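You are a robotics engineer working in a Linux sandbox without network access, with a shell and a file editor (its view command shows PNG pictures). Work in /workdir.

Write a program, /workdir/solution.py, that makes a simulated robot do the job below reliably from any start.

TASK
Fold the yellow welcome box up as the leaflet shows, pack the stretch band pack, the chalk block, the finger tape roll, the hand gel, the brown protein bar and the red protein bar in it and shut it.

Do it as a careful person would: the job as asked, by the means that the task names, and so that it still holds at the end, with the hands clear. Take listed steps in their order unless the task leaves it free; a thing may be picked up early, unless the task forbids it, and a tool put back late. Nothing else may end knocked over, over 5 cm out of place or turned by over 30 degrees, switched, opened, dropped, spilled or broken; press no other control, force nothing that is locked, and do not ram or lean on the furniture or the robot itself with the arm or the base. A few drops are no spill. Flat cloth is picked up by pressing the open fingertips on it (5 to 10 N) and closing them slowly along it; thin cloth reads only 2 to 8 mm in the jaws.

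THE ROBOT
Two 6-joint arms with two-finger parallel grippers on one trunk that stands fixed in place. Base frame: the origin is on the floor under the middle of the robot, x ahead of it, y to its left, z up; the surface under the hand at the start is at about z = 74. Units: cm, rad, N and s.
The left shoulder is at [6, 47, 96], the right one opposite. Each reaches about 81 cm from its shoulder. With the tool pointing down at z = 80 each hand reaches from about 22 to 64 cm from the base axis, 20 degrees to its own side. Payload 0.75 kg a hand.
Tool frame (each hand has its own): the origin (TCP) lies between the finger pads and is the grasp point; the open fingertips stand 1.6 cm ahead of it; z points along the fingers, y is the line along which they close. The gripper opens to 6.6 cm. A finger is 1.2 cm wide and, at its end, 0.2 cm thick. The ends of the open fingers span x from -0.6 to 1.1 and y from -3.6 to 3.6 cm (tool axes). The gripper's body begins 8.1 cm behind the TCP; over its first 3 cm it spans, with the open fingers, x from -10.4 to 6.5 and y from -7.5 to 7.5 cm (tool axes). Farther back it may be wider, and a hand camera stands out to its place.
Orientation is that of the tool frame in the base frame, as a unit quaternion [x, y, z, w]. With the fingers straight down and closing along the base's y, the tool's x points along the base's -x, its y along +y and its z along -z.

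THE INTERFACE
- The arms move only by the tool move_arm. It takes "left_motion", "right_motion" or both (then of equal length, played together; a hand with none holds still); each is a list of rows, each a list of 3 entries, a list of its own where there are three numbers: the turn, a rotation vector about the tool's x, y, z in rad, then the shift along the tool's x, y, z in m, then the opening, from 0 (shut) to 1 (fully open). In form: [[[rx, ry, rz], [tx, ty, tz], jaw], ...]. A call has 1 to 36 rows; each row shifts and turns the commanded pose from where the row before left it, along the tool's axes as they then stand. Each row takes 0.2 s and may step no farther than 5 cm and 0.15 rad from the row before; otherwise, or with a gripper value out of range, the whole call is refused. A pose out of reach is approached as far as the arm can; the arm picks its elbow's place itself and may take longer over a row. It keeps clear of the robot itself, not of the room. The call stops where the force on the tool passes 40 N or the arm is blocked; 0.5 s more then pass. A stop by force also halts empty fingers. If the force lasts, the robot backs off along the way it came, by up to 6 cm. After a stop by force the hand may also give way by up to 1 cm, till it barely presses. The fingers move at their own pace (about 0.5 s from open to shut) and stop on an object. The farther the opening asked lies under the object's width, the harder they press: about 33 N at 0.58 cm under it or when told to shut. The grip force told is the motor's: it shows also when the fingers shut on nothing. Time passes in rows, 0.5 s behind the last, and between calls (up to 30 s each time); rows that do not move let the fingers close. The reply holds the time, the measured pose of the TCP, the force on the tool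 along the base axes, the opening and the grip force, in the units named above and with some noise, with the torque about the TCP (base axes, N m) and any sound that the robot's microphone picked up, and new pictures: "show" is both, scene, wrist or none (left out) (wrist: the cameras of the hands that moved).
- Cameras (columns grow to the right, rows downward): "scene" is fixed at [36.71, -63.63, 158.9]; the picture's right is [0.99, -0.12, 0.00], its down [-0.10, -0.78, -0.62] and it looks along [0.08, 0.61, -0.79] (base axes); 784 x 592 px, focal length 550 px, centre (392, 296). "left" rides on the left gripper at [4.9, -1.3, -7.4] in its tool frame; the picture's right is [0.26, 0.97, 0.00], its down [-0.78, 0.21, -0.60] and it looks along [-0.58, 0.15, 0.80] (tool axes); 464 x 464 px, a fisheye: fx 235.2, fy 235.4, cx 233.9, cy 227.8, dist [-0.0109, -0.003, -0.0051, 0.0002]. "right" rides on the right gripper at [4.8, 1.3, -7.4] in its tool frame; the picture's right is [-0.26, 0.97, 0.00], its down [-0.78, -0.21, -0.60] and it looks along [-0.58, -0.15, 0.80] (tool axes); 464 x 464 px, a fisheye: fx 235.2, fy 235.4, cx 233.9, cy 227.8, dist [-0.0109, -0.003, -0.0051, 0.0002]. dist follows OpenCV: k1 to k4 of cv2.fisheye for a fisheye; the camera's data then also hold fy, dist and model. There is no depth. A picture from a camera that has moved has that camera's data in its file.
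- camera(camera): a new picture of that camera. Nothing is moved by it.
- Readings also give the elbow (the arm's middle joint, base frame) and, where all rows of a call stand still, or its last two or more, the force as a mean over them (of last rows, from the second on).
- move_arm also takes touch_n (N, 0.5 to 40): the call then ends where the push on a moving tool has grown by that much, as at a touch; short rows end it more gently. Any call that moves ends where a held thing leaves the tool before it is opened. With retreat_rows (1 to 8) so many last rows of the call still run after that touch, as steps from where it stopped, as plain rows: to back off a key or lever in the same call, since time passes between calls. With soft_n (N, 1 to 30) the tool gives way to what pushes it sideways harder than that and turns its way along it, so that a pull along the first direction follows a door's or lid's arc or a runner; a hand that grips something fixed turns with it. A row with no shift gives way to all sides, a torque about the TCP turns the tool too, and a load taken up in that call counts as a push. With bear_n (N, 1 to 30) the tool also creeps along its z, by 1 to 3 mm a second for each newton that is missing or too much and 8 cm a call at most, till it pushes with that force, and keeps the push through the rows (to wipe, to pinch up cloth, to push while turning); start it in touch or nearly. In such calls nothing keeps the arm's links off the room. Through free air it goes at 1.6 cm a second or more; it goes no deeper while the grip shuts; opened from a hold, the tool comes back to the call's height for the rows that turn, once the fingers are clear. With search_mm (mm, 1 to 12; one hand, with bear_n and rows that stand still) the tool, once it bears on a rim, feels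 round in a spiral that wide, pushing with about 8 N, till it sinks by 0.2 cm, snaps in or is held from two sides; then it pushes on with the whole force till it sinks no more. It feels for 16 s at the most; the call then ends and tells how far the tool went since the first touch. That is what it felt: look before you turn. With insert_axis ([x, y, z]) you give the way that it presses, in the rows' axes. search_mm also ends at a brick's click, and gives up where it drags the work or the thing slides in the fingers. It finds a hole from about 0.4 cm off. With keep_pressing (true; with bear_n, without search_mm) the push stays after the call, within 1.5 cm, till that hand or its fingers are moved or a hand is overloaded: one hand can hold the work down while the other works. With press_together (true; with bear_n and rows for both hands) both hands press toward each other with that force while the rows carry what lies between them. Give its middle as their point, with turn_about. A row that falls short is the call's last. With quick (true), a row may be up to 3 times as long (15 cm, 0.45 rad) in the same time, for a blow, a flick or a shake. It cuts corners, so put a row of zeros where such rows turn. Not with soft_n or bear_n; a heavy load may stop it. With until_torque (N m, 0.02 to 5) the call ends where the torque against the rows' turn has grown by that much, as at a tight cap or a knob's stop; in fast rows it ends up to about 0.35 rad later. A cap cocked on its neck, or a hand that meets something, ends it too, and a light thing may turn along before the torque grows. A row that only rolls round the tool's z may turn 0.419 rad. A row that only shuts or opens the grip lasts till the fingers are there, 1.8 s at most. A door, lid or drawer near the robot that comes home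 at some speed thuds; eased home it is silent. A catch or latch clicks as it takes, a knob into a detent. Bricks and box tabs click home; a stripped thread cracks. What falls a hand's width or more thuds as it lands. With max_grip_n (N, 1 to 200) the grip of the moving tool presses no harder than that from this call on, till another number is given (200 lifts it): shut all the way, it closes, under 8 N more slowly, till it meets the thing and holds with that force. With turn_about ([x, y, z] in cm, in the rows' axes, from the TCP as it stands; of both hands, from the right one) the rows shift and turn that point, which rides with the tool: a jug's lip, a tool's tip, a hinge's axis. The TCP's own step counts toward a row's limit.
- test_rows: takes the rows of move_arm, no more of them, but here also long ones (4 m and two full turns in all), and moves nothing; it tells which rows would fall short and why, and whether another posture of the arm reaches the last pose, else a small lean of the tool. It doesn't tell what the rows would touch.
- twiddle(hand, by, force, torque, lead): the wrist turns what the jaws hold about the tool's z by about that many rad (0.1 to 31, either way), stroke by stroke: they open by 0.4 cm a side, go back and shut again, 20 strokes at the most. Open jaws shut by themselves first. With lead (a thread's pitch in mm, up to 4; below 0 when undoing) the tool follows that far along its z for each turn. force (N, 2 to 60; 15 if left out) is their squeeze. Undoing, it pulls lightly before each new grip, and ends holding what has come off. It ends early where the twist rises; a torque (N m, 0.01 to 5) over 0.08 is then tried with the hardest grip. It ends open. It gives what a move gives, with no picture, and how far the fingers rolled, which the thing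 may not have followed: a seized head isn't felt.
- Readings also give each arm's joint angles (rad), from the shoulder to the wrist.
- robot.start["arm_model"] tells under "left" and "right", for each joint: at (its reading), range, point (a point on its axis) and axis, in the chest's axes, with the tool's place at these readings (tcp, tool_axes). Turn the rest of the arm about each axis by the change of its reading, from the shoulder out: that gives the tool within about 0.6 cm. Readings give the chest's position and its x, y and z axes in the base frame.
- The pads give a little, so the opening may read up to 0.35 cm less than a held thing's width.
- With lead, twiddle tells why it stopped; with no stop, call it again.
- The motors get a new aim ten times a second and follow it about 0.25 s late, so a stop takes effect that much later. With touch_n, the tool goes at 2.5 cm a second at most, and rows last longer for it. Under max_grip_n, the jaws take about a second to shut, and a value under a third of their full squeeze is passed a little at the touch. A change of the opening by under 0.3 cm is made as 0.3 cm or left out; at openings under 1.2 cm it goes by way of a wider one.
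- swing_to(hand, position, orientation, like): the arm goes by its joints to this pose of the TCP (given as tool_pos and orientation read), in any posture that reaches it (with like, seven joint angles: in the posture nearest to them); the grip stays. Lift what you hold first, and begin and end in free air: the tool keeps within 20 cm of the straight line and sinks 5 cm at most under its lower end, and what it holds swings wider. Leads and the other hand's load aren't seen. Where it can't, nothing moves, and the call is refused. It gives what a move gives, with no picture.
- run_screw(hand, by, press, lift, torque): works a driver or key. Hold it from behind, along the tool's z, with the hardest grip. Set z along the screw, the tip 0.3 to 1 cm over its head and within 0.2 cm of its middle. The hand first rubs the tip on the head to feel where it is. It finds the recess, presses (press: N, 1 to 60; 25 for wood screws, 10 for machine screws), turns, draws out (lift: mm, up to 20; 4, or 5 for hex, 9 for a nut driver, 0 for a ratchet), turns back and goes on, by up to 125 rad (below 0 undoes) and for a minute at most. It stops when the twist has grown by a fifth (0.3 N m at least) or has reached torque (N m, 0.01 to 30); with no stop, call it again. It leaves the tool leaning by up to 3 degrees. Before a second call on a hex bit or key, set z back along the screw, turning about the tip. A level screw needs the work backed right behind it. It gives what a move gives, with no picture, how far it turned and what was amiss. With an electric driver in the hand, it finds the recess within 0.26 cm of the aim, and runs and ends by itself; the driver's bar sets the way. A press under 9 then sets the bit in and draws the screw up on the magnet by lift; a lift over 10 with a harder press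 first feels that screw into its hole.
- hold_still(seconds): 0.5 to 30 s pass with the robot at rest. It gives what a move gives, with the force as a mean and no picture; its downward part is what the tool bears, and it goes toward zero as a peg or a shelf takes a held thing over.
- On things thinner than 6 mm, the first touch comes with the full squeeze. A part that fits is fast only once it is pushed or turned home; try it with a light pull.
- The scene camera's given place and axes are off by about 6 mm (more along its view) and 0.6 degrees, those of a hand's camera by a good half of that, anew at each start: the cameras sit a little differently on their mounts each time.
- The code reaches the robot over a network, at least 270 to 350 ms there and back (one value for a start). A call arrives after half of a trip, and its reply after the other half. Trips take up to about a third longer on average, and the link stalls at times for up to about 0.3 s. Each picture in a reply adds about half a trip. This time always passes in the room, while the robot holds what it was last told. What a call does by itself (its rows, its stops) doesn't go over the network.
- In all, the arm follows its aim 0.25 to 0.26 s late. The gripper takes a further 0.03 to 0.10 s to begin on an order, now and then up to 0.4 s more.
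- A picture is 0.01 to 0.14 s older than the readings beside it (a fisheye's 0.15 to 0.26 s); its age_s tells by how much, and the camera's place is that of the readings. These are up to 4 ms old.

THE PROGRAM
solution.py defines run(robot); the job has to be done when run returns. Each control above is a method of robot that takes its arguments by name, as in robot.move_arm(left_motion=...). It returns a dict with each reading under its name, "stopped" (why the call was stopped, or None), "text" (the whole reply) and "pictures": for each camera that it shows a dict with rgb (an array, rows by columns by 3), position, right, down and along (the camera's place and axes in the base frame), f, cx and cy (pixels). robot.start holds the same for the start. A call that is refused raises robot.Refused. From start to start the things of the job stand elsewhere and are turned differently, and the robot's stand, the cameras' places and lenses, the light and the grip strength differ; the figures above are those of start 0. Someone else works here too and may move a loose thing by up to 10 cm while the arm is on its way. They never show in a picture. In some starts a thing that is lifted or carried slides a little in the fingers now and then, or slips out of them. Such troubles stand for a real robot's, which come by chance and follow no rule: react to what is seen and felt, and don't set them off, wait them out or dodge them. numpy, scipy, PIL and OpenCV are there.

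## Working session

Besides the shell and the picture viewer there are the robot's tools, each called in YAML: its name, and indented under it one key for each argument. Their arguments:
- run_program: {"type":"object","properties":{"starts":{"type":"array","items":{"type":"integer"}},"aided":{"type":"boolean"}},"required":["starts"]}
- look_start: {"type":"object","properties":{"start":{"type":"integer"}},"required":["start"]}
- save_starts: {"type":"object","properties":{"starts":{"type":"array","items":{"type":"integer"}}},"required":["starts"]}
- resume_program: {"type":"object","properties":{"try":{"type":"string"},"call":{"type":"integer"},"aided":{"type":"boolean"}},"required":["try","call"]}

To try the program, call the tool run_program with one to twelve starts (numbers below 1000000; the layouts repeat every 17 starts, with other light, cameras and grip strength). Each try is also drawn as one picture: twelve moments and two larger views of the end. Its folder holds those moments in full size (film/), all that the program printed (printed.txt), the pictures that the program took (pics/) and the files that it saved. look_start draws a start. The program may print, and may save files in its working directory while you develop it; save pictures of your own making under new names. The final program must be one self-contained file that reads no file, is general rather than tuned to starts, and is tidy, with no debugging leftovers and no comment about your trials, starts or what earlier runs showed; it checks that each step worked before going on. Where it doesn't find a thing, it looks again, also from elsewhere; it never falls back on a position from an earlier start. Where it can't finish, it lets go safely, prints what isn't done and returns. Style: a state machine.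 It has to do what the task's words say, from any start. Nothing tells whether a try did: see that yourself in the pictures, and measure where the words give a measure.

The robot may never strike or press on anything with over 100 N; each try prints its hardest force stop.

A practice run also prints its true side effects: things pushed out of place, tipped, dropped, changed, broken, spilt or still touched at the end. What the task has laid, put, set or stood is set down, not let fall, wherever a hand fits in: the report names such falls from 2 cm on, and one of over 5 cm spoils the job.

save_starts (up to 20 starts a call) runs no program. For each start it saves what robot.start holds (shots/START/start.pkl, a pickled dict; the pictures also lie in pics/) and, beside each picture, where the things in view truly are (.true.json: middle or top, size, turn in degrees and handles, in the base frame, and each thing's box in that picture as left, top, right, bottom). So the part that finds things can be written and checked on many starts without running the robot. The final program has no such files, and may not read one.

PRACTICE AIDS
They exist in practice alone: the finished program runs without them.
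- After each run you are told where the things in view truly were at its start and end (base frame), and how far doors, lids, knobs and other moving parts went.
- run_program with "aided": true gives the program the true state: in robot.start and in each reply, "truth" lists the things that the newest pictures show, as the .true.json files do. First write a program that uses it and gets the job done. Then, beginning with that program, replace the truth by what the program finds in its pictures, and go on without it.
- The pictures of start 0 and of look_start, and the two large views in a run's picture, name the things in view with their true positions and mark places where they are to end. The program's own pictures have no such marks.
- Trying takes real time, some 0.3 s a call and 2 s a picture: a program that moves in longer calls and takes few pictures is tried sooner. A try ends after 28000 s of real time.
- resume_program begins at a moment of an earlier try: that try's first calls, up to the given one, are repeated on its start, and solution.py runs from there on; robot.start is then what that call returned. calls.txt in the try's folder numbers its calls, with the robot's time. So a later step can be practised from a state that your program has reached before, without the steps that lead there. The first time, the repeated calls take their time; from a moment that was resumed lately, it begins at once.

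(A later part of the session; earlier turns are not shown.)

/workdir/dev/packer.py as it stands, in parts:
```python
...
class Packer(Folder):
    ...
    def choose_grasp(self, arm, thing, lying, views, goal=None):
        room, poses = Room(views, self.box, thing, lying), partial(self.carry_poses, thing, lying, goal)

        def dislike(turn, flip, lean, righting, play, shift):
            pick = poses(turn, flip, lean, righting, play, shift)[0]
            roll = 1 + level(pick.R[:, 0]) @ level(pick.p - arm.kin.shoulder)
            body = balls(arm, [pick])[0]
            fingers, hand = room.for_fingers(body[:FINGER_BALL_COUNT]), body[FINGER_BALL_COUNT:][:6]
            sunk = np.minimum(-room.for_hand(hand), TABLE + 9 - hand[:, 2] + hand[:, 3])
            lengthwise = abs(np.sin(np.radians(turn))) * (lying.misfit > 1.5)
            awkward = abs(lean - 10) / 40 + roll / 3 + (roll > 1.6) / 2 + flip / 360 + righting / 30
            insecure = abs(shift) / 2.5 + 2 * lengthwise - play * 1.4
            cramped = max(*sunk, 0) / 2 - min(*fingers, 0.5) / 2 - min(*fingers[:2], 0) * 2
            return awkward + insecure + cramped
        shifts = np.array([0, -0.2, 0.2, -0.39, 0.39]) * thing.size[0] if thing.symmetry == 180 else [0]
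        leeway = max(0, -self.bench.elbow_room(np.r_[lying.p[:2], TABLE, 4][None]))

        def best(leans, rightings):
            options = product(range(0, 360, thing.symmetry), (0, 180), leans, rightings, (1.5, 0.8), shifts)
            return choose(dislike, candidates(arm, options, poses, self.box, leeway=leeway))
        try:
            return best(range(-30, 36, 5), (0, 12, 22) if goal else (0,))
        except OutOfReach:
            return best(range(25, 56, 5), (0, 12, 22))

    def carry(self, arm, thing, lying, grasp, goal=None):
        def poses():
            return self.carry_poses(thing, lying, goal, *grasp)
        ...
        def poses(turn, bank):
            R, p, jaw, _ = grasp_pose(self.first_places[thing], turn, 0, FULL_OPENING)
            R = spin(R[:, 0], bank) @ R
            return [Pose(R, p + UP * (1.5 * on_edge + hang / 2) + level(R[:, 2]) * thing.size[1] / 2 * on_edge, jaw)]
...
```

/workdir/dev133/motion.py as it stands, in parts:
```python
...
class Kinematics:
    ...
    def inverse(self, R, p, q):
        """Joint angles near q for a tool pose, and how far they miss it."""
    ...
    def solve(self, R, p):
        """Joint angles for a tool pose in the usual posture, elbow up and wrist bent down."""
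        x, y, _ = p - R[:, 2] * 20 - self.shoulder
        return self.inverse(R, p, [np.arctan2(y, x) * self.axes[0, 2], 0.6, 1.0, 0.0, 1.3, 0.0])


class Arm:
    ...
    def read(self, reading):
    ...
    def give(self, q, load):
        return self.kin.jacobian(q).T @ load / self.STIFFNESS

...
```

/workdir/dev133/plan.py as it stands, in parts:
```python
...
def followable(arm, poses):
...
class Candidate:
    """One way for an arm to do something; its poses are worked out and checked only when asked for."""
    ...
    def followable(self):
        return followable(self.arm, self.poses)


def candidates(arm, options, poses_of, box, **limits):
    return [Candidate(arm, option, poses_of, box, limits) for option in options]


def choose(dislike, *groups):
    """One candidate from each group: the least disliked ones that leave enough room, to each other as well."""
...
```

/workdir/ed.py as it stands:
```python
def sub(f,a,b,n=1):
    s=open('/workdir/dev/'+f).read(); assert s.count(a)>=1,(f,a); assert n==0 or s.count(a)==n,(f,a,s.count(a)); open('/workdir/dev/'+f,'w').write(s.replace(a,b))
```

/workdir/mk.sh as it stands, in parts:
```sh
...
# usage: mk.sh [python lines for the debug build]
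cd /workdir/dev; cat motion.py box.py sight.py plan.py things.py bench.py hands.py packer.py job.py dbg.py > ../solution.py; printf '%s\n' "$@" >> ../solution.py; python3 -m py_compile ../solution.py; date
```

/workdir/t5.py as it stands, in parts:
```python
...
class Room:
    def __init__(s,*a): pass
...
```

```bash
cd /workdir && cat dev/motion.py dev/plan.py
```

```text
from collections import namedtuple
from contextlib import suppress
from functools import cached_property, partial
from itertools import combinations, product
from types import MappingProxyType

import numpy as np
import cv2
from scipy.optimize import least_squares
from scipy.spatial.transform import Rotation

UP = np.array([0.0, 0.0, 1.0])
TABLE, WORK_AREA = 74.0, (40.0, -8.0)
STAND_FRONT, STAND_TOP = 19.5, 83.8
FULL_OPENING = 6.6


class Setback(Exception):
    """A step did not go as planned and may be tried again."""


class OutOfReach(Setback):
    """No posture of the arm does what is asked."""


def unit(v):
    v = np.asarray(v, float)
    return v / max(np.linalg.norm(v), 1e-12)


def level(v):
    return unit([v[0], v[1], 0.0])


def apart(a, b):
    return np.linalg.norm((a - b)[:2])


def rot(v):
    return cv2.Rodrigues(np.asarray(v, float))[0]


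def rotvec(R):
    return Rotation.from_matrix(R).as_rotvec()


def spin(axis, degrees):
    return rot(unit(axis) * np.radians(degrees))


def leaning(toward, degrees):
    """Direction that points down, leant by so many degrees toward a level direction."""
    a = np.radians(degrees)
    return level(toward) * np.sin(a) - UP * np.cos(a)


def tool_axes(z, x=None, y=None):
    """Tool orientation with the fingers along z and its x (or y) axis as near as may be to the one given."""
    z = unit(z)
    if x is None:
        x = np.cross(y, z)
    x = unit(x - z * np.dot(x, z))
    return np.stack([x, np.cross(z, x), z], 1)


Pose = namedtuple('Pose', 'R p jaw load', defaults=(None, None, None, np.zeros(6)))


def lowest_corner(R, y=0.0):
    """The lowest point of a fingertip's end, in the tool's axes."""
    return np.array([0.42 - 0.52 * np.clip(R[2, 0] / 0.1, -1, 1), y, 1.6])


def touching(R, point, jaw=0.0, finger=0, force=(0, 0, 0)):
    """The pose in which a fingertip (-1, 1, or 0 for both) lies at a point and pushes with a force."""
    reach = R @ lowest_corner(R, finger * jaw / 2)
    return Pose(R, point - reach, jaw, np.r_[force, np.cross(reach, force)])


def raised(pose, height):
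    return Pose(pose.R, pose.p + UP * height, pose.jaw)


def damped_step(J, error):
    return np.linalg.solve(J.T @ J + 0.1 * np.eye(6), J.T @ error)


class Kinematics:
    JOINTS = [0, 1, 3, 4, 5, 6]
    WEIGHT = np.array([1, 1, 1, 20, 20, 20.0])
    LEAST_ELBOW_BEND = 0.2

    def __init__(self, model, chest):
        j = self.JOINTS
        self.q0 = np.array(model['at'])[j]
        self.limits = np.array(model['range'])[j]
        self.limits[2, 0] = self.LEAST_ELBOW_BEND
        self.points = np.array(model['point'])[j] + chest
        self.axes = np.array([unit(a) for a in np.array(model['axis'])[j]])
        self.p0 = np.array(model['tcp']) + chest
        self.R0 = Rotation.from_matrix(np.array(model['tool_axes']).T).as_matrix()
        self.shoulder = self.points[1]

    def chain(self, q):
        R, t, axes, points = np.eye(3), np.zeros(3), [], []
        for a, c, dq in zip(self.axes, self.points, q - self.q0):
            axes.append(R @ a)
            points.append(R @ c + t)
            r = rot(a * dq)
            t = R @ (c - r @ c) + t
            R = R @ r
        return R @ self.R0, R @ self.p0 + t, np.array(axes), np.array(points)

    def forward(self, q):
        return self.chain(q)[:2]

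    def jacobian(self, q):
        _, p, axes, points = self.chain(q)
        return np.vstack([np.cross(axes, p - points).T, axes.T])

    def inverse(self, R, p, q):
        """Joint angles near q for a tool pose, and how far they miss it."""
        q = np.array(q, float)
        for _ in range(40):
            R1, p1, axes, points = self.chain(q)
            e = np.r_[p - p1, cv2.Rodrigues(R @ R1.T)[0].ravel()] * self.WEIGHT
            if np.linalg.norm(e) < 2e-3:
                break
            J = np.vstack([np.cross(axes, p1 - points).T, axes.T]) * self.WEIGHT[:, None]
            d = damped_step(J, e)
            at_limit = np.where(d < 0, q <= self.limits[:, 0], q >= self.limits[:, 1])
            if at_limit.any():
                d = damped_step(J * ~at_limit, e)
            q = np.clip(q + d * 0.4 / max(np.abs(d).max(), 0.4), *self.limits.T)
        return q, float(np.linalg.norm(e))

    def solve(self, R, p):
        """Joint angles for a tool pose in the usual posture, elbow up and wrist bent down."""
        x, y, _ = p - R[:, 2] * 20 - self.shoulder
        return self.inverse(R, p, [np.arctan2(y, x) * self.axes[0, 2], 0.6, 1.0, 0.0, 1.3, 0.0])


class Arm:
    """One arm. Rows are planned in joint space, so that sag and friction lag can be made up for."""
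    FRICTION = np.array([5.4, 12.5, 6.8, 2.5, 1.5, 4.0]) / 1000
    SAG = np.array([0.0, 22.0, 9.0, 0.0, 0.0, 0.0]) / 1000
    STIFFNESS = np.array([70, 285, 165, 40, 60, 15.0]) * 100

    def __init__(self, name, reading):
        self.name = name
        self.kin = Kinematics(reading['arm_model'][name], np.array(reading['chest position']))
        self.offset = np.zeros(6)
        self.camera_shift, self.camera_turn = np.zeros(3), np.eye(3)
        self.bench = self.table_tint = None
        self.read(reading)
        self.jaw = self.opening
        self.load = np.zeros(6)
        self.sense = np.zeros(6)
        self.bias = np.zeros(6)
        self.q = self.q_now
        self.aim = self.command = (self.R, self.p)
        self.lost = True

    def read(self, reading):
        n = self.name
        self.told = Rotation.from_quat(reading[n + '_orientation']).as_matrix(), np.array(reading[n + '_tool_pos'], float)
        self.opening = reading[n + '_opening']
        self.force = np.array(reading.get(n + '_mean force', reading[n + '_wrist_force']), float)
        joints = np.array(reading[n + '_joint angles'])[Kinematics.JOINTS]
        self.q_now = self.kin.inverse(*self.told, joints)[0] + self.offset
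        self.R, self.p = self.kin.forward(self.q_now)

    @property
    def held_up(self):
        """How far the tool is above where it was sent."""
        return self.p[2] - self.aim[1][2]

    def view(self, picture):
        """A picture of this arm's camera, put where the camera truly is."""
        view = View(picture, self.table_tint)
        R, p = self.told
        view.eye = self.p + self.R @ ((view.eye - p) @ R + self.camera_shift)
        view.R = self.R @ self.camera_turn @ R.T @ view.R
        return view

    def give(self, q, load):
        return self.kin.jacobian(q).T @ load / self.STIFFNESS

    def lead(self, q, p):
        """What has to be added to joint angles q for the arm to come to rest at them, bearing its load."""
        weight = np.ones(6)
        weight[1] = np.linalg.norm((p - self.kin.shoulder)[:2]) / 55
        return weight * (self.FRICTION * self.sense - self.SAG) + self.give(q, self.load) + self.bias - self.offset

    def rebase(self):
        """Take the pose that is read as the one aimed at, with the command left as it is."""
        q_command = self.kin.inverse(*self.command, self.q_now)[0]
        self.bias += q_command - self.q_now - self.lead(self.q_now, self.p)
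        self.q, self.aim = self.q_now, (self.R, self.p)

    def relieve(self, most):
        """From the next row on, press with no more than so many newtons where the tool now touches."""
        excess = max(np.linalg.norm(self.force) - most, 0)
        self.bias += self.give(self.q, np.r_[unit(self.force) * excess, 0, 0, 0])

    def rows(self, way, step, turn):
        """Rows that lead through poses; what a pose leaves open stays as it is."""
        out = []
        for R1, p1, jaw1, load1 in way:
            (R0, p0), jaw0, load0 = self.aim, self.jaw, self.load
            R1 = R0 if R1 is None else R1
            p1 = p0 if p1 is None else np.asarray(p1, float)
            jaw1 = jaw0 if jaw1 is None else jaw1
            w = rotvec(R0.T @ R1)
            n = 1 + int(np.linalg.norm([(p1 - p0) / step, w / turn, (load1 - load0)[:3] / 6], axis=1).max())
            for t in np.arange(1, n + 1) / n:
                R, p = R0 @ rot(w * t), p0 + (p1 - p0) * t
                q = self.kin.inverse(R, p, self.q)[0]
                self.sense = np.clip(self.sense + (q - self.q) / 0.002, -1, 1)
                self.bias = self.bias * np.exp(-np.linalg.norm(p - self.aim[1]) / 10)
                self.q, self.aim = q, (R, p)
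                self.jaw, self.load = jaw0 + (jaw1 - jaw0) * t, load0 + (load1 - load0) * t
                out += self.rows_to(*self.kin.forward(q + self.lead(q, p)))
        return out

    def rows_to(self, R, p):
        Rc, pc = self.command
        w = rotvec(Rc.T @ R)
        n = int(max(np.linalg.norm(p - pc) / 4.9, np.linalg.norm(w) / 0.145)) + 1
        out = []
        for k in range(n):
            shift = (Rc @ rot(w * k / n)).T @ (p - pc) / n / 100
            out.append([(w / n).tolist(), shift.tolist(), float(np.clip(self.jaw / FULL_OPENING, 0, 1))])
        self.command = (R, p)
        return out


class Rig:
    """Both arms behind one robot interface."""

    def __init__(self, robot):
        self.robot = robot
        self.reply = robot.start
        self.left, self.right = Arm('left', robot.start), Arm('right', robot.start)
        self.arms = (self.left, self.right)
        self.clicks = 0

    def take(self, reply):
        self.reply = reply
        self.clicks += str(reply.get('heard')).count('click')
        for arm in self.arms:
            arm.read(reply)
        return reply

    def swing(self, arm, R, p, q=None):
        """Go to a pose by the joints; after this the commanded pose is known exactly."""
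        q = arm.kin.inverse(R, p, arm.q_now if q is None else q)[0] - arm.offset
        R, p = arm.kin.forward(q)
        self.take(self.robot.swing_to(hand=arm.name, position=[float(c) for c in p],
                                      orientation=Rotation.from_matrix(R).as_quat().tolist(),
                                      like=np.insert(q, 2, 0.0).tolist()))
        arm.command, arm.lost = (R, p), False
        arm.sense = np.sign(q + arm.offset - arm.q)
        arm.rebase()

    def move(self, ways, step=3.5, turn=0.12, rest=0, show=None, **options):
        """Run {arm: waypoints} together. Returns False if the robot stopped the motion."""
        plans = {arm: arm.rows(way, step, turn) for arm, way in ways.items()}
        length = max(len(rows) for rows in plans.values()) + rest
        for arm, rows in plans.items():
            rows += [[[0, 0, 0], [0, 0, 0], rows[-1][2]]] * (length - len(rows))
        for first in range(0, length, 36):
            call = {arm.name + '_motion': rows[first:first + 36] for arm, rows in plans.items()}
            if show and first + 36 >= length:
                call['show'] = show
            reply = self.take(self.robot.move_arm(**call, **options))
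            if reply['stopped'] or 'out of reach' in reply['text']:
                for arm in self.arms if 'force' in str(reply['stopped']) else plans:
                    arm.command, arm.lost, arm.load = arm.told, True, np.zeros(6)
                    arm.rebase()
                return False
        return True

    def go(self, arm, *way, **options):
        return self.move({arm: way}, **options)

    def settle(self, arm, tolerance=0.12, tries=2):
        """Work off what is left of the position error, in free air."""
        R, p = arm.aim
        for _ in range(tries):
            if np.linalg.norm(arm.p - p) < tolerance:
                break
            arm.rebase()
            self.go(arm, Pose(R, p))

    def wait(self, seconds):
        self.take(self.robot.hold_still(seconds=seconds))

    def picture(self, arm):
        self.go(arm, Pose(load=arm.load), show='wrist')
        return self.reply['pictures'][arm.name]


ARM_REACH = 60.2
WRIST = 20.0
ENOUGH, TOO_TIGHT = 1.5, -0.6
FINGER_BALLS = np.array([[0.3, 0.4, 0.0, 0.7], [0.2, 0.9, -1.6, 1.2], [0, 1.4, -3.7, 1.8], [0, 1.6, -6.0, 2.2]])
BODY_BALLS = np.array([[0, y, -8.9, 2.7] for y in (-5.7, -2.9, 0, 2.9, 5.7)]
                      + [[4.9, 0, -8.3, 2.5], [-5, 0, -12.3, 2.3], [-8.2, 0, -11, 3.1],
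                         [0, 0, -13, 3.8], [0, 0, -17, 3.4], [0, 0, -WRIST, 3.7]])
TIP_BALLS = 4
BEHIND_BOX = 14.0


def balls(arm, poses):
    """Balls (x, y, z, radius) that wrap the hand and forearm in each pose; those at the fingertips come first."""
    out = []
    for R, p, jaw, _ in poses:
        finger = FINGER_BALLS + [0, jaw / 2, 0, 0]
        hand = np.vstack([np.stack([finger, finger * [1, -1, 1, 1]], 1).reshape(-1, 4), BODY_BALLS])
        hand[:, :3] = hand[:, :3] @ R.T + p
        span = hand[-1, :3] - arm.kin.shoulder
        rise = np.sqrt(max(ARM_REACH ** 2 - span @ span, 0)) / 2
        toward_elbow = unit(UP * rise - span / 2)
        out.append(np.vstack([hand] + [np.r_[hand[-1, :3] + toward_elbow * d, 3.2] for d in (6, 12, 18)]))
    return np.array(out)


def gap_between(a, b):
    a, b = a.reshape(-1, 4), b.reshape(-1, 4)
    return (np.linalg.norm(a[:, None, :3] - b[:, :3], axis=-1) - a[:, None, 3] - b[:, 3]).min()


def gap_to_hand(body, arm):
    return gap_between(body, balls(arm, [Pose(*arm.aim, arm.jaw)]))


def gap_to_box(body, box, skip=()):
    body, gap = body.reshape(-1, 4), np.inf
    for name, (R, t) in box.frames.items():
        panel = PANELS[name]
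        if name not in skip and box.heights[name] > TABLE + 0.8:
            own = (body[:, :3] - t) @ R
            beside = (own[:, :2] @ panel.normals.T - panel.offsets).max(1).clip(0)
            gap = min(gap, (np.hypot(beside, own[:, 2] - CARD / 2) - body[:, 3]).min() - CARD / 2)
    return gap


def upper_part(body):
    return body[:, TIP_BALLS:].reshape(-1, 4)


def elbow_room(arm, pose):
    return arm.bench.elbow_room(upper_part(balls(arm, [pose])))


def reach_left(arm, pose):
    return ARM_REACH - np.linalg.norm(pose.p - pose.R[:, 2] * WRIST - arm.kin.shoulder)


def margins(arm, poses, box, skip=(), leeway=0.0):
    """What is to spare, in cm, in reach and toward the table, the robot's stand, the leaflet and the box."""
    body = balls(arm, poses)
    upper = upper_part(body)
    off_stand = np.hypot((upper[:, 0] - STAND_FRONT).clip(0), (upper[:, 2] - STAND_TOP).clip(0))
    return np.array([(min(reach_left(arm, pose) for pose in poses) - 1.0) * 0.7,
                     (upper[:, 2] - upper[:, 3]).min() - TABLE,
                     (off_stand - upper[:, 3]).min(),
                     arm.bench.elbow_room(upper) + leeway,
                     gap_to_box(body, box, skip)])


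def followable(arm, poses):
    q = arm.kin.solve(*poses[0][:2])[0]
    for R, p, _, load in poses:
        q, miss = arm.kin.inverse(R, p, q)
        if miss > 0.02 or q[1] + max(arm.give(q, load)[1], 0.02) > 1.16 or q[4] < 0.22 or abs(q[5]) > 2.98:
            return False
    return True


class Candidate:
    """One way for an arm to do something; its poses are worked out and checked only when asked for."""

    def __init__(self, arm, option, poses_of, box, limits):
        self.arm, self.option, self.poses_of, self.box, self.limits = arm, option, poses_of, box, limits

    @cached_property
    def poses(self):
        return self.poses_of(*self.option)

    @cached_property
    def spare(self):
        ends = self.poses[::max(1, len(self.poses) - 1)]
        approach = [above(pose, self.box, part) for pose in ends for part in (0.25, 0.6)]
        return margins(self.arm, self.poses + approach, self.box, **self.limits).min()

    @cached_property
    def body(self):
        return balls(self.arm, self.poses + [above(pose, self.box) for pose in self.poses])

    @cached_property
    def followable(self):
        return followable(self.arm, self.poses)


def candidates(arm, options, poses_of, box, **limits):
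    return [Candidate(arm, option, poses_of, box, limits) for option in options]


def choose(dislike, *groups):
    """One candidate from each group: the least disliked ones that leave enough room, to each other as well."""
    best, best_rating = None, -np.inf
    rated = [(dislike(*(value for one in team for value in one.option)), team) for team in product(*groups)]
    for cost, team in sorted(rated, key=lambda entry: entry[0]):
        needed = max(best_rating + cost, TOO_TIGHT)
        if needed >= ENOUGH:
            break
        if all(one.spare > needed for one in team):
            spare = min([one.spare for one in team] + [gap_between(a.body, b.body) - 1.5 for a, b in combinations(team, 2)])
            if spare > needed and all(one.followable for one in team):
                best, best_rating = team, min(spare, ENOUGH) - cost
    if best is None:
        raise OutOfReach('a place is out of reach')
    return [value for one in best for value in one.option]


def above(pose, box, part=1.0, top=0.0):
    """The pose drawn up, and a little back along the fingers, till they clear the box and a height."""
    lowest = min((pose.p + pose.R @ lowest_corner(pose.R, y))[2] for y in (-3.3, 3.3))
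    rise = max(0.0, max(TABLE + 6, box.top, top) + 2.5 - lowest) * part
    slant = pose.R[:, 2] * [1, 1, 0]
    return Pose(pose.R, pose.p + (UP - slant * min(1.0, 0.3 / max(np.linalg.norm(slant), 1e-6))) * rise, pose.jaw)


def way_over(arm, first, last, box):
    """Poses that lead over the box from one pose to another, drawn in where the reach ends or the leaflet is in the way."""
    over_lid = (box.own(first.p)[1] < -BEHIND_BOX) != (box.own(last.p)[1] < -BEHIND_BOX)
    top = max(box.heights.values()) * over_lid

    def lifted(pose):
        high = above(pose, box, top=top)
        beyond = max(0.0, min(1.5, reach_left(arm, pose)) - reach_left(arm, high))
        return high._replace(p=high.p - level(high.p - arm.kin.shoulder) * beyond)
    start, goal = lifted(first), lifted(last)
    q0, q1 = arm.kin.inverse(start.R, start.p, arm.q)[0], arm.kin.solve(goal.R, goal.p)[0]
    least = min(1.0, elbow_room(arm, start), elbow_room(arm, goal)) - 0.5

    def stages(spacing):
        return [lifted(Pose(*arm.kin.forward(q0 + (q1 - q0) * t), last.jaw))
                for t in np.linspace(0, 1, 3 + int(np.abs(q1 - q0).max() / spacing))[1:-1]]

    def drawn_in(pose):
        while elbow_room(arm, pose) < least and apart(pose.p, arm.kin.shoulder) > 23:
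            pose = pose._replace(p=pose.p - level(pose.p - arm.kin.shoulder) + UP * (pose.p[2] < STAND_TOP + 5))
        return pose
    clear = all(elbow_room(arm, pose) >= least for pose in stages(0.09))
    return [start, *(stages(0.27) if clear else map(drawn_in, stages(0.09))), goal, last]


class Hinge:
    """A panel's hinge as it lies in the room: out points along the unfolded panel, up the way it folds."""

    def __init__(self, box, name):
        panel = PANELS[name]
        R, t = box.frames[panel.parent]
        self.middle, self.axis, self.out, self.up = R @ panel.pivot + t, R @ panel.axis, R @ panel.out, R @ UP
        self.width = {'front': 11.2, 'rim': 6.0}.get(name, panel.width)
        self.length = np.ptp(panel.outline @ panel.axis[:2])

    def radial(self, degrees):
        return spin(self.axis, degrees) @ self.out

    def point(self, along, radius, degrees, behind=0.0):
        """A point beside the panel's back when it is folded by so many degrees."""
        return self.middle + self.axis * along + self.radial(degrees) * radius - self.radial(degrees + 90) * behind

    def tool(self, arm, tilt, lean, flip=1):
        """Jaws across a level hinge, leant along it away from the shoulder and tilted about it; and the outer finger."""
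        away = self.axis * np.sign(self.axis @ (self.middle - arm.kin.shoulder))
        R = spin(self.axis, tilt) @ tool_axes(leaning(away, lean), x=-away * flip)
        return R, np.sign(R[:, 1] @ self.out)

    def torque(self, degrees, rest):
        """About what the crease resists with, in N cm."""
        return CREASE_TORQUE * self.length * np.clip((degrees - rest) / (18 + 0.6 * max(rest, 0)), 0, 1)


CREASE_TORQUE = 1.1


def rest_after(peak):
    return 0.63 * (peak - 10)


FINGER_TIP = np.array([[-0.1, 0.0, 1.6], [0.95, 0.0, 1.6], [0.95, 0.2, 1.6], [-0.1, 0.2, 1.6]])
FINGER_TAPER = np.array([[-0.3, 0.0, -1], [0.14, 0.0, -1], [0.14, 0.5, -1], [-0.3, 0.5, -1]])


def tip_against(R, finger, point, push, edgeward, depth):
    """Where a fingertip's middle lies when the finger, so deep inside a panel's free edge, pushes on it at a point."""
    mirror = np.array([1, finger, 1])
    corners = ((FINGER_TIP - FINGER_TIP.mean(0)) * mirror) @ R.T
    taper = (FINGER_TAPER * mirror) @ R.T
    hull = np.vstack([corners, corners + taper * (depth / (taper @ edgeward).clip(0.6))[:, None]])
    return point - push * (hull @ push).max()


def with_tip_at(R, jaw, finger, tip, force=(0, 0, 0)):
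    reach = R @ ((FINGER_TIP.mean(0) + [0, jaw / 2, 0]) * [1, finger, 1])
    return Pose(R, tip - reach, float(jaw), np.r_[force, np.cross(reach, force)])
```

```bash
cd /workdir && cat dev/job.py dev/bench.py && cat t5.py && cat off.py
```

```text
TRIES, SETBACKS = 5, 25
EAR_SPLAY = -20.0


class Job:
    """The state machine: each state does one step, checks it, and gives the state that follows."""

    def __init__(self, robot):
        self.robot = robot
        self.hands = Packer(robot)
        self.left, self.right = self.hands.left, self.hands.right
        self.state = self.find_blank
        self.peaks = {'far side': 153, 'near side': 153, 'front': 100, 'tuck': 112, 'far wing': 155, 'near wing': 156}
        self.calibrated = self.locked = False
        self.unsure = None

    @property
    def folds(self):
        return self.hands.box.folds

    def run(self):
        in_a_row = in_all = 0
        while self.state:
            try:
                if in_a_row:
                    self.recover()
                self.state, in_a_row = self.state(), 0
            except (Setback, self.robot.Refused, ValueError, cv2.error) as trouble:
                in_a_row, in_all = in_a_row + 1, in_all + 1
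                print(f'{self.state.__name__}: {trouble}')
                if in_a_row >= TRIES or in_all == SETBACKS:
                    self.state = None if self.state == self.give_up else self.give_up
                    in_a_row = TRIES - 2

    def let_go(self):
        hands = self.hands
        if hands.set_down:
            hands.rig.go(hands.set_down[0], Pose(jaw=0.0), rest=3)
            hands.put_down()
        for arm in sorted(hands.rig.arms, key=lambda arm: arm is hands.holder):
            if arm.jaw < 1 and arm.opening > 0.1:
                hands.rig.go(arm, Pose(jaw=3.0), rest=2, max_grip_n=200)
            hands.lift(arm)

    def recover(self):
        """Get both hands clear and look afresh."""
        hands = self.hands
        self.let_go()
        hands.overviews.clear()
        hands.placed = None
        if self.calibrated and self.state != self.give_up:
            hands.survey(*(self.unsure or (hands.nearer(hands.box(0, 6)), 0, 2)))

    def go_to_station(self, name):
        """Bring the card to the place for a fold; gives the arm that makes it."""
        arm, place = self.hands.bench.stations[name]
        self.hands.place(place)
        return getattr(self, arm)

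    def find_blank(self):
        hands = self.hands
        hands.seek_blank()
        hands.take_bench(min(BENCHES, key=lambda bench: apart(bench.own(hands.box.p), Bench.MIDDLE)))
        return self.calibrate

    def calibrate(self):
        try:
            self.hands.calibrate()
        except Setback:
            self.hands.seek_blank()
            raise
        self.calibrated = True
        return self.clear_bench if self.hands.bench.strips else self.crease_sides

    def clear_bench(self):
        """Put the things out of the card's way, in the reverse order of packing."""
        hands = self.hands
        for thing in reversed(THINGS):
            if thing not in hands.waiting:
                hands.put_aside(thing, *hands.seek(thing))
                return self.clear_bench
        hands.overviews.clear()
        return self.fetch_blank

    def fetch_blank(self):
        """The arms' errors change with their posture, so they are measured again where the folding is done."""
        self.go_to_station('far side')
        self.hands.calibrate()
        return self.crease_sides

    def crease(self, name, alongs, panel, wanted, seen_from, **how):
        """Fold a flap and see that it stays folded far enough; if not, the next try takes it farther."""
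        arm = self.go_to_station(name)
        self.unsure = (arm, *seen_from, [name])
        self.hands.fold_flap(arm, name, alongs, panel, self.peaks[name], **how)
        self.hands.survey(*self.unsure)
        if self.folds[name] < wanted:
            self.peaks[name] += min((wanted + 3 - self.folds[name]) * 1.3, 8) * (self.folds[name] > wanted - 25)
            raise Setback(f'the {name} springs back too far')
        self.unsure = None

    def crease_sides(self):
        """A side stays up only if it goes far over, which turned-in ears would block; so the sides are creased first."""
        for name, u in (('far side', 4), ('near side', -4)):
            if self.folds[name] < 79:
                self.crease(name, [3, 5, 0], 'base', 79, (u, 0), press=6, dwell=10)
                self.hands.note_folds(dict.fromkeys(carried_by(name)[1:], EAR_SPLAY))
                return self.crease_sides
        return self.turn_ears

    def turn_ears(self):
        for name in self.hands.bench.stations:
            if name.endswith(' ear') and self.folds[name] < 80:
                arm = self.go_to_station(name)
                self.unsure = (arm, 0, 0, [name])
                self.hands.turn_ear(arm, name, 150)
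                self.hands.locate(self.hands.view(arm), [name])
                if self.folds[name] < 80:
                    raise Setback(f'the {name} is not turned in')
                self.unsure = None
                return self.turn_ears
        return self.raise_front

    def raise_front(self):
        self.crease('front', [0, 2, -2], 'base', 25, (0, 8), slant=20)
        return self.roll_front

    def roll_front(self):
        if self.folds['front'] < 25:
            return self.raise_front
        if self.folds['front'] < 80:
            shapes = [dict(self.folds), HALF_ROLLED]
            self.unsure = (self.left, 0, 6, ['front'], shapes)
            if not self.hands.lies_near(self.hands.bench.stations['rim'][1], 3.5):
                self.go_to_station('rim')
            self.hands.roll_front(self.left)
            shapes += [ROLLED_UP, SPRUNG_OPEN]
            self.hands.survey(*self.unsure)
            if self.folds['front'] < 80:
                raise Setback('the front wall springs open again')
        return self.lock_front

    def lock_front(self):
        """The rim is pressed down; if both tabs have not clicked home by then, the wall is squeezed and pressed again."""
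        hands = self.hands
        if self.folds['front'] < 80:
            return self.roll_front
        hands.note_folds(ROLLED_UP)
        hands.press_rim(self.left)
        if hands.rig.clicks < 2:
            hands.clamp_again(self.left)
            hands.press_rim(self.left)
        if hands.rig.clicks < 2:
            raise Setback('the front wall is not locked')
        self.locked, self.unsure = True, None
        return self.crease_lid_flaps

    def crease_lid_flaps(self):
        for name, alongs, wanted, seen_from, hold, dwell in (('tuck', [3, 5, 1], 55, (0, -26), 32, 3),
                                                             ('far wing', [-1.8, 0], 88, (3, -22), 28, 10),
                                                             ('near wing', [1.8, 0], 88, (-3, -22), 28, 10)):
            if self.folds[name] < wanted:
                self.crease(name, alongs, 'lid', wanted, seen_from, hold=hold, dwell=dwell)
                return self.crease_lid_flaps
        return self.raise_back

    def raise_back(self):
        hands = self.hands
        if self.folds['back'] < 12:
            hands.place(hands.bench.packing_place)
        self.unsure = (self.left, 0, 0, ['back'])
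        hands.raise_back(self.right)
        hands.park(self.right)
        hands.survey(*self.unsure)
        if self.folds['back'] < 25:
            raise Setback('the back wall does not stay up')
        self.unsure = None
        return self.pack

    def pack(self):
        hands = self.hands
        for thing in THINGS:
            if thing not in hands.packed:
                lying, views = hands.seek(thing)
                if hands.make_room(thing, lying):
                    lying, views = hands.seek(thing)
                arm = hands.nearer(lying.p)
                hands.carry(arm, thing, lying, hands.choose_grasp(arm, thing, lying, views))
                if not hands.is_packed(arm, thing):
                    raise Setback(f'the {thing.name} does not lie at its place in the box')
                hands.packed.append(thing)
                return self.pack
        return self.shut_lid

    def shut_lid(self):
        hands = self.hands
        self.unsure = (self.left, 0, 3, ['back', 'lid', 'back', 'lid'])
        if self.folds['lid'] < 5:
            hands.survey(self.left, 0, 2, ['back'])
        if self.folds['back'] + self.folds['lid'] < 160:
            hands.place(hands.bench.packing_place)
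            hands.tuck_lid_in(self.left, self.right)
        down = hands.press_lid(self.left)
        hands.rig.wait(5)
        hands.survey(*self.unsure)
        if not down or self.folds['back'] + self.folds['lid'] < 175:
            raise Setback('the lid does not stay shut')
        return self.finish

    def finish(self):
        self.hands.park_both()
        print('The box is folded, packed and shut.')

    def give_up(self):
        missing = [thing.name for thing in THINGS if thing not in self.hands.packed]
        print('Not done:', '; '.join(['the box is not folded up'] * (not self.locked)
                                     + [f'the {name} is not packed' for name in missing] + ['the lid is not shut']))
        self.hands.park_both()


def run(robot):
    Job(robot).run()


Strip = namedtuple('Strip', 'arm first last heading')


class Bench:
    """How the table lies before the robot, and where on it the work is done. Its own x runs away from its near edge.

    The stations give for each fold the arm that makes it, and the card's place (x, y, yaw) at which both hands reach it.
    The left and the right hand slide the open card with a fingertip each on the drag spots, given in the card's axes.
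    Where the card needs the room of the things to pack, these wait on strips, given in the table's axes."""
    NEAR_EDGE, WALL, MIDDLE = 25.5, 96.0, np.array([43.0, -2.5, TABLE])
    LEAFLET_FRONT, LEAFLET_END = 64.0, -19.0

    def __init__(self, turn, origin, drag_spots, stations, strips=(), turning_place=None):
        self.R, self.origin = spin(UP, turn), np.array([*origin, 0.0])
        self.stations = {name: (arm, place) for place, folds in stations.items() for name, arm in folds.items()}
        self.strips = [Strip(arm, *(self.origin + self.R @ (*end, TABLE) for end in ends), heading + turn)
                       for arm, *ends, heading in strips]
        self.drag_spots, self.turning_place = drag_spots, turning_place
        self.packing_place = self.stations['back'][1]

    def own(self, points):
        return (points - self.origin) @ self.R

    def bears(self, point):
        return self.own(point)[0] > self.NEAR_EDGE + 1.5

    def elbow_room(self, body):
        """How far some balls stay from the wall behind the table, and from where the leaflet may stand, leaning back."""
        x, y, z = self.own(body[:, :3]).T
        off_leaflet = np.maximum(self.LEAFLET_FRONT + 0.5 * (z - TABLE) - x, self.LEAFLET_END - y)
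        return (np.minimum(off_leaflet, self.WALL - x) - body[:, 3]).min()


SQUARE = Bench(0, (0, 0), [(-2, 12), (0, -22)], {
    (42.5, -5, -18): {'far side': 'right', 'near side': 'left'},
    (40.3, -4.8, 11): {'far back ear': 'right', 'near back ear': 'right', 'far front ear': 'left', 'near front ear': 'left',
                       'front': 'left', 'rim': 'left'},
    (42, 7, -3): {'tuck': 'right', 'far wing': 'right'},
    (43.5, 7.6, 3.5): {'near wing': 'right'},
    (41, 3.5, 0): {'back': 'right'}})
ACROSS_CORNER = Bench(-45, (-0.7, 6.4), [(-4, 16), (8, -15.5)], {
    (41, -15, -31): {'far side': 'right', 'near side': 'left'},
    (41.3, -11.7, -31): {'far back ear': 'right', 'near back ear': 'right'},
    (36, -14, -35): {'far front ear': 'right', 'near front ear': 'left'},
    (36.2, -10.3, -18): {'front': 'left'},
    (37, -3.5, 4): {'rim': 'left'},
    (45.3, -2.8, -30): {'tuck': 'right'},
    (53.7, -17, -105): {'far wing': 'right', 'near wing': 'left'},
    (38.2, -2.8, -5): {'back': 'right'}},
    strips=[Strip('right', (68, -29.5), (94, -29.5), 0), Strip('left', (29.3, 41), (29.3, 76), 50)],
    turning_place=(53, -11, -60))
BENCHES = (SQUARE, ACROSS_CORNER)
exec(open('off.py').read())
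from multiprocessing import Pool
lay=pickle.load(open('lay.pkl','rb'))
class Room:
    def __init__(s,*a): pass
    def for_fingers(s,b): return np.ones(len(b))
    def for_hand(s,b): return np.ones(len(b))
sq=job_at('127_start194','pack').hands; co=job_at('134_start244','clear_bench').hands
rng=np.random.default_rng(1); cases=[]
for s,n in ((6,14),(14,8),(8,8),(9,8)):
    for k,t in enumerate(THINGS):
        if s!=6 and k not in(2,3) and s!=14: continue
        for a in np.arange(n)*2*np.pi/n:
            cases.append((s,k,np.array(lay[s][t.name]['centre'][:2])+rng.uniform(6,10)*np.array([np.cos(a),np.sin(a)]),lay[s][t.name]['yaw']+rng.uniform(-10,10)))
def one(c):
    s,k,p,yaw=c; t=THINGS[k]; ly=Lying(np.r_[p,TABLE],yaw,0.5); h=co if s==6 else sq; res=[]
    if not h.bench.bears(ly.p): return None
    tries=[(getattr(h,st.arm),Lying(st.first+unit(st.last-st.first)*8,st.heading)) for st in sorted(h.bench.strips,key=lambda st:st.arm!=h.nearer(ly.p).name)] or [(h.nearer(ly.p),None)]
    for arm,goal in tries:
        OUT.clear()
        try: g=h.choose_grasp(arm,t,ly,[],goal); res.append((arm.name,g[2],g[3])); break
        except OutOfReach: res.append(None)
    return s,t.name[:5],np.round(p).tolist(),np.round(h.bench.own(ly.p)[:2]).tolist(),res
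with Pool(2) as P: R=[r for r in P.map(one,cases,1) if r]
_print(len(R))
for r in R:
    if r[-1][-1] is None or r[-1][-1][1]>35 or len(r[-1])>1 or (r[0]!=6 and r[-1][-1][2]): _print(r)
import sys,json,pickle,glob
src=''.join(open('/workdir/dev/%s.py'%n).read() for n in 'motion box sight plan things bench hands packer job dbg'.split())
exec(compile(src,'sol','exec'))
class R0:
    start={}; Refused=RuntimeError
def job_at(run,mark): return resume(R0,run,mark)
def pic(run,name):
    d=json.load(open('/workdir/runs/%s/pics/%s.json'%(run,name))); d['rgb']=cv2.imread('/workdir/runs/%s/pics/%s.png'%(run,name))[...,::-1].copy(); return d
MOUNT={}
def view_of(job,run,name,ref):
    side=name.split('_')[1]; arm=getattr(job,side); d=pic(run,name)
    if (ref,side) not in MOUNT:
        L=pickle.load(open('/workdir/runs/%s/log.pkl'%ref,'rb'))[0]; v=View(L['pictures'][side]); R=Rotation.from_quat(L[side+'_orientation']).as_matrix()
        MOUNT[ref,side]=(R.T@v.R,(v.eye-L[side+'_tool_pos'])@R)
    Rm,pm=MOUNT[ref,side]; v=View(d); R=v.R@Rm.T; p=v.eye-R@pm
    arm.told=(R,p); arm.q_now=arm.kin.solve(R,p)[0]+arm.offset; arm.R,arm.p=arm.kin.forward(arm.q_now)
    return arm.view(d)
def flush(): sys.stdout.write(''.join(OUT)); OUT.clear()
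def draw(view,box):
    im=np.ascontiguousarray(view.rgb[...,::-1]); im=cv2.resize(im,None,fx=1.3,fy=1.3)
    for name,(R,t) in box.frames.items():
        for q in view.project(EDGES[name][0]@R.T+t): cv2.circle(im,tuple(int(c) for c in q*1.3),1,(255,0,255) if name in ROLLED else (255,255,0),-1)
    return im
```

```bash
cd /workdir && cp -r dev dev138 && cat ed.py && python3 - <<'E'
exec(open('ed.py').read())
sub('plan.py','''def followable(arm, poses):
    q = arm.kin.solve(*poses[0][:2])[0]
    for R, p, _, load in poses:
        q, miss = arm.kin.inverse(R, p, q)
        if miss > 0.02 or q[1] + max(arm.give(q, load)[1], 0.02) > 1.16 or q[4] < 0.22 or abs(q[5]) > 2.98:
''','''def followable(arm, poses, shoulder_stop=SHOULDER_STOP):
    q = arm.kin.solve(*poses[0][:2])[0]
    for R, p, _, load in poses:
        q, miss = arm.kin.inverse(R, p, q)
        if miss > 0.02 or q[1] + max(arm.give(q, load)[1], 0.02) > shoulder_stop or q[4] < 0.22 or abs(q[5]) > 2.98:
''')
sub('plan.py','''WRIST = 20.0
''','''WRIST = 20.0
SHOULDER_STOP, SHOULDER_STOP_STRETCHED = 1.16, 1.21
''')
sub('plan.py','''    def __init__(self, arm, option, poses_of, box, limits):
        self.arm, self.option, self.poses_of, self.box, self.limits = arm, option, poses_of, box, limits
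''','''    def __init__(self, arm, option, poses_of, box, shoulder_stop=SHOULDER_STOP, **limits):
        self.arm, self.option, self.poses_of, self.box = arm, option, poses_of, box
        self.shoulder_stop, self.limits = shoulder_stop, limits
''')
sub('plan.py','''        return followable(self.arm, self.poses)
''','''        return followable(self.arm, self.poses, self.shoulder_stop)
''')
sub('plan.py','''[Candidate(arm, option, poses_of, box, limits) for''','''[Candidate(arm, option, poses_of, box, **limits) for''')
sub('packer.py','''        def best(leans, rightings):
            options = product(range(0, 360, thing.symmetry), (0, 180), leans, rightings, (1.5, 0.8), shifts)
            return choose(dislike, candidates(arm, options, poses, self.box, leeway=leeway))
''','''        def best(leans, rightings, **limits):
            options = product(range(0, 360, thing.symmetry), (0, 180), leans, rightings, (1.5, 0.8), shifts)
            return choose(dislike, candidates(arm, options, poses, self.box, leeway=leeway, **limits))
''')
sub('packer.py','''            return best(range(25, 56, 5), (0, 12, 22))
''','''            return best(range(25, 50, 4), (0, 12, 22), shoulder_stop=SHOULDER_STOP_STRETCHED)
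''')
E
grep -n "Candidate(\|followable(" dev/{motion,box,sight,plan,things,bench,hands,packer,job,dbg}.py; time python3 t5.py; cat mk.sh; sed -n 1,147p dev/dbg.py
```

```text
def sub(f,a,b,n=1):
    s=open('/workdir/dev/'+f).read(); assert s.count(a)>=1,(f,a); assert n==0 or s.count(a)==n,(f,a,s.count(a)); open('/workdir/dev/'+f,'w').write(s.replace(a,b))
dev/plan.py:73:def followable(arm, poses, shoulder_stop=SHOULDER_STOP):
dev/plan.py:104:    def followable(self):
dev/plan.py:105:        return followable(self.arm, self.poses, self.shoulder_stop)
dev/plan.py:109:    return [Candidate(arm, option, poses_of, box, **limits) for option in options]
158
(6, 'stret', [66.0, 0.0], [51.0, 43.0], [('left', 49, 0)])
(6, 'stret', [56.0, -8.0], [51.0, 30.0], [None, ('left', 45, 0)])
(6, 'stret', [60.0, -7.0], [52.0, 33.0], [None, ('left', 49, 0)])
(6, 'stret', [64.0, -7.0], [56.0, 36.0], [None, None])
(6, 'stret', [65.0, -3.0], [53.0, 40.0], [None, None])
(6, 'chalk', [61.0, -4.0], [51.0, 36.0], [None, ('right', 41, 12)])
(6, 'chalk', [59.0, -1.0], [47.0, 37.0], [('left', 45, 0)])
(6, 'finge', [73.0, -10.0], [64.0, 41.0], [None, None])
(6, 'finge', [73.0, -5.0], [60.0, 43.0], [None, None])
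(6, 'finge', [68.0, -4.0], [56.0, 41.0], [None, None])
(6, 'finge', [66.0, -1.0], [52.0, 42.0], [None, None])
(6, 'finge', [62.0, -0.0], [49.0, 39.0], [None, None])
(6, 'finge', [60.0, -4.0], [50.0, 35.0], [None, ('right', 35, 22)])
(6, 'finge', [56.0, -6.0], [48.0, 31.0], [('left', 49, 0)])
(6, 'finge', [69.0, -16.0], [66.0, 33.0], [('right', 41, 12)])
(6, 'finge', [72.0, -14.0], [66.0, 37.0], [None, None])
(6, 'hand ', [61.0, -18.0], [61.0, 26.0], [None, None])
(6, 'hand ', [60.0, -14.0], [58.0, 29.0], [None, None])
(6, 'hand ', [57.0, -13.0], [54.0, 27.0], [None, None])
(6, 'hand ', [54.0, -10.0], [50.0, 27.0], [None, ('left', 49, 0)])
#!/bin/bash
# usage: mk.sh [python lines for the debug build]
cd /workdir/dev; cat motion.py box.py sight.py plan.py things.py bench.py hands.py packer.py job.py dbg.py > ../solution.py; printf '%s\n' "$@" >> ../solution.py; python3 -m py_compile ../solution.py; date

import pickle, copy, traceback, time
np.set_printoptions(precision=2, suppress=True, linewidth=200)
LOG=[]; TRUTH={}; MARKS={}; BASE=[0]; DBG={}; OUT=[]; COUNT=[0]
_print=print
def log(*a,end='\n'): OUT.append(' '.join(str(np.round(x,2) if isinstance(x,float) else x) for x in a)+end)
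def print(*a):
    import sys
    e=sys.exc_info()[1]
    log('!!',N(),*a); _print(N(),*a)
    if isinstance(e,(ValueError,cv2.error)): log(traceback.format_exc()); _print('EXC',traceback.format_exc()[-600:])
def short(n): return n.replace('yellow welcome box','').strip().replace('right ','near ').replace('left ','far ').replace('wall top','rim').replace(' wall','').replace('lid flap','tuck').replace('lid ','')
def N(): return '#%d'%(BASE[0]+COUNT[0])
class Counted:
    def __init__(s,r): s.r=r; s.start=r.start; s.Refused=r.Refused
    def __getattr__(s,k):
        f=getattr(s.r,k)
        def call(**kw):
            if SHOW[0] and k=='move_arm': kw['show']='scene' if SHOW[0]=='scene' and 'show' not in kw else 'both'
            COUNT[0]+=1; reply=f(**kw)
            if 'truth' in reply: TRUTH.update({short(t['name']):t for t in reply['truth']})
            return reply
        return call
SHOW=[False]; JOB=[None]
_take=Rig.take
def _t(self,reply):
    r=_take(self,reply); h=JOB[0].hands
    LOG.append(dict(reply,n=BASE[0]+COUNT[0],box=(h.box.R,h.box.p,dict(h.box.folds)),aim={a.name:a.aim for a in self.arms},cal={a.name:(a.offset,a.camera_shift,a.camera_turn,a.table_tint) for a in self.arms}))
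    if reply['stopped']: print('STOP',reply['stopped'][:130])
    for l in reply['text'].split('\n'):
        if 'heard' in l: log(N(),l[-110:])
        if 'out of reach' in l: print(l[-110:])
    return r
Rig.take=_t
_move=Rig.move
def _m(self,ways,**o):
    r=_move(self,ways,**o)
    who=[f.name for f in traceback.extract_stack() if f.name not in('_m','go','move','<module>')][-1]
    if who not in('travel','picture','lift','settle','hover','_tr'):
        log(N(),who,*['%s d %s F %s op %.2f'%(a.name[0],a.p-a.aim[1],np.round(a.force),a.opening) for a in ways],tru() if SHOW[0] else '')
    return r
Rig.move=_m
def tru():
    t={short(t['name']):t for t in JOB[0].hands.rig.reply.get('truth',[])}; b=t.get('')
    return 'T %s %s'%(b and '%.1f %.1f %.0f/%d'%(*b['centre'][:2],(b['yaw']+360)%360-180,b['tilt']),' '.join('%s=%.0f'%(''.join(w[0] for w in k.split()) if ' ' in k else k,v['now']) for k,v in sorted(t.items()) if 'now' in v and abs(v['now'])>0.7))
_fit=fit_outline
def fit_outline(*a,**k):
    r=_fit(*a,**k); DBG.setdefault('q',[]).append(round(r[1],2)); return r
_locate=Hands.locate
def _l(s,view,folds=(),shapes=({},)):
    DBG['q']=[]
    try: return _locate(s,view,folds,shapes)
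    finally: b=s.box; log(N(),'  V',b.p[:2],'%.1f'%b.yaw,'q',*DBG['q'],{k:round(b.folds[k]) for k in list(folds)+['inner']*(len(shapes)>1)},tru())
Hands.locate=_l
_lsq=least_squares
def least_squares(*a,**k):
    r=_lsq(*a,**k); DBG['cal']=r.cost; return r
_cal=Hands.calibrate
def _c(s):
    DBG['q']=[]
    try: _cal(s)
    finally: log(N(),'cal',DBG.get('cal'),*DBG['q'],s.box.p,s.box.yaw,tru())
Hands.calibrate=_c
_choose=choose
def choose(dislike,*groups):
    t0=time.process_time(); v=_choose(dislike,*groups); k=0; sp=[]
    for g in groups:
        n=len(g[0].option); sp+=[c.spare for c in g if list(c.option)==v[k:k+n]][:1]; k+=n
    who=traceback.extract_stack()[-2].name
    if who not in('view_down',): log(N(),'  choose',who,v,np.array(sp),'%.1fs'%(time.process_time()-t0))
    return v
def _show(tag,thing,r):
    t=TRUTH.get(thing.name)
    log(N(),'  '+tag,thing.name[:6],r and (np.round(r.p,1).tolist(),round(r.heading),round(float(r.misfit),1)),'T',t and (t['centre'],t['yaw'],t.get('tilt')))
_again=Packer.seen_again
def _li(s,view,thing,lying,misfit):
    r=_again(s,view,thing,lying,misfit); _show('I',thing,r); return r
Packer.seen_again=_li
_range=Packer.range_on
def _ra(s,arm,thing,rough):
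    r=_range(s,arm,thing,rough); _show('S',thing,r[0]); return r
Packer.range_on=_ra
_isp=Packer.is_packed
def _ip(s,arm,thing):
    r=_isp(s,arm,thing); t=TRUTH.get(thing.name); b=TRUTH.get('')
    if t and b: log(N(),'  P',thing.name[:6],r,'off',np.round((np.array(t['centre'])-b['centre'])@spin(UP,b['yaw']+180)-[*thing.slot[:2],0],1),'yaw',(t['yaw']-b['yaw'])%180,'tilt',t.get('tilt'))
    return r
Packer.is_packed=_ip
DROPS={}
_travel=Hands.travel
def _tr(s,arm,pose):
    who=traceback.extract_stack()[-2].name
    if who=='carry' and s.set_down and DROPS.get(s.set_down[1].name[:3]):
        v=DROPS[s.set_down[1].name[:3]].pop(0); rows=arm.rows
        def cut(way,step,turn):
            out=[]
            for p in way:
                (R0,p0)=arm.aim; n=1+int(np.linalg.norm(p.p-p0)/1.0); w=rotvec(R0.T@p.R)
                for t in np.arange(1,n+1)/n:
                    q=Pose(R0@rot(w*t),p0+(p.p-p0)*t,0.0)
                    if q.p[2]>TABLE+9.5 and ((q.p-s.box.p)@s.box.R)[1]<v:
                        out+=rows([q],step,turn); arm.jaw=6.6; return out+rows([Pose(p=q.p+unit(p.p-p0)*1.5)],step,turn)+rows([Pose()],step,turn)
                out+=rows([p],step,turn)
            return out
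        arm.rows=cut
        try: _travel(s,arm,pose)
        except Setback: pass
        finally: del arm.rows
        raise Setback('DROPPED at v=%.1f'%v)
    return _travel(s,arm,pose)
Hands.travel=_tr
def mark(job,name):
    h=job.hands; k=name; i=1
    while k in MARKS: i+=1; k='%s%d'%(name,i)
    MARKS[k]=copy.deepcopy(dict(call=BASE[0]+COUNT[0],truth=TRUTH,box=(h.box.R,h.box.p,dict(h.box.folds)),holder=h.holder and h.holder.name,clicks=h.rig.clicks,
        bench=BENCHES.index(h.bench),waiting={t.name:p for t,p in h.waiting.items()},firsts={t.name:tuple(l) for t,l in h.first_places.items()},ease=h.ease,placed=h.placed,packed=[t.name for t in h.packed],state=name,job={k:v for k,v in job.__dict__.items() if k not in('robot','hands','left','right','state','unsure')},
        arms=[({k:v for k,v in a.__dict__.items() if k not in('kin','bench')},a.kin.__dict__) for a in h.rig.arms]))
    log('== MARK',k,N(),'t=%.0f'%h.rig.reply.get('time_s',0))
def restore(robot,m):
    job=object.__new__(Job); h=job.hands=object.__new__(Packer); g=h.rig=object.__new__(Rig); job.robot=g.robot=robot; g.reply=robot.start; arms=[]
    for d,k in m['arms']:
        a=object.__new__(Arm); a.__dict__.update(d); a.kin=object.__new__(Kinematics); a.kin.__dict__.update(k); arms.append(a)
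    g.arms=tuple(arms); g.left,g.right=h.left,h.right=job.left,job.right=arms; h.box=Box(*m['box']); TRUTH.update(m['truth']); BASE[0]=m['call']
    h.holder=m['holder'] and getattr(h,m['holder']); g.clicks=m['clicks']; h.ease=m['ease']; h.placed=m.get('placed'); h.packed=[t for t in THINGS if t.name in m['packed']]; h.overviews={}; h.set_down=None; h.last_held={}
    by={t.name:t for t in THINGS}; h.first_places={by[n]:Lying(*l) for n,l in m.get('firsts',{}).items()}; h.waiting={by[n]:p for n,p in m.get('waiting',{}).items()}; h.take_bench(BENCHES[m.get('bench',0)])
    job.__dict__.update(m['job']); job.unsure=None; job.peaks.setdefault('front',100); job.state=getattr(job,{'crease_rim':'raise_front'}.get(m['state'],m['state'])); JOB[0]=job
    return job
def resume(robot,run,name): return restore(robot,pickle.load(open('/workdir/runs/%s/marks.pkl'%run,'rb'))[name])
def _wrap(name):
    f=getattr(Job,name)
    def g(self):
        if self.state.__name__==name:
            mark(self,name); SHOW[0]=name in SHOW_IN
            if name==STOP_AT: return None
        return f(self)
    g.__name__=name; setattr(Job,name,g)
for _n in [n for n,f in Job.__dict__.items() if callable(f) and n not in('__init__','run','let_go','recover','crease','go_to_station') and f.__code__.co_argcount==1]: _wrap(_n)
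RESUME=None; STOP_AT=None; SHOW_IN=(); SCRIPT=None
def run(robot):
    robot=Counted(robot)
    try:
        if RESUME: job=resume(robot,*RESUME)
        else:
            TRUTH.update({short(t['name']):t for t in robot.start.get('truth',[])}); job=JOB[0]=Job(robot)
        SCRIPT(job) if SCRIPT else job.run()
    finally:
        pickle.dump([robot.start]+LOG,open('log.pkl','wb')); pickle.dump(MARKS,open('marks.pkl','wb')); open('dbg.txt','w').write(''.join(OUT))
real	1m5.562s
user	2m9.642s
sys	0m0.115s
```

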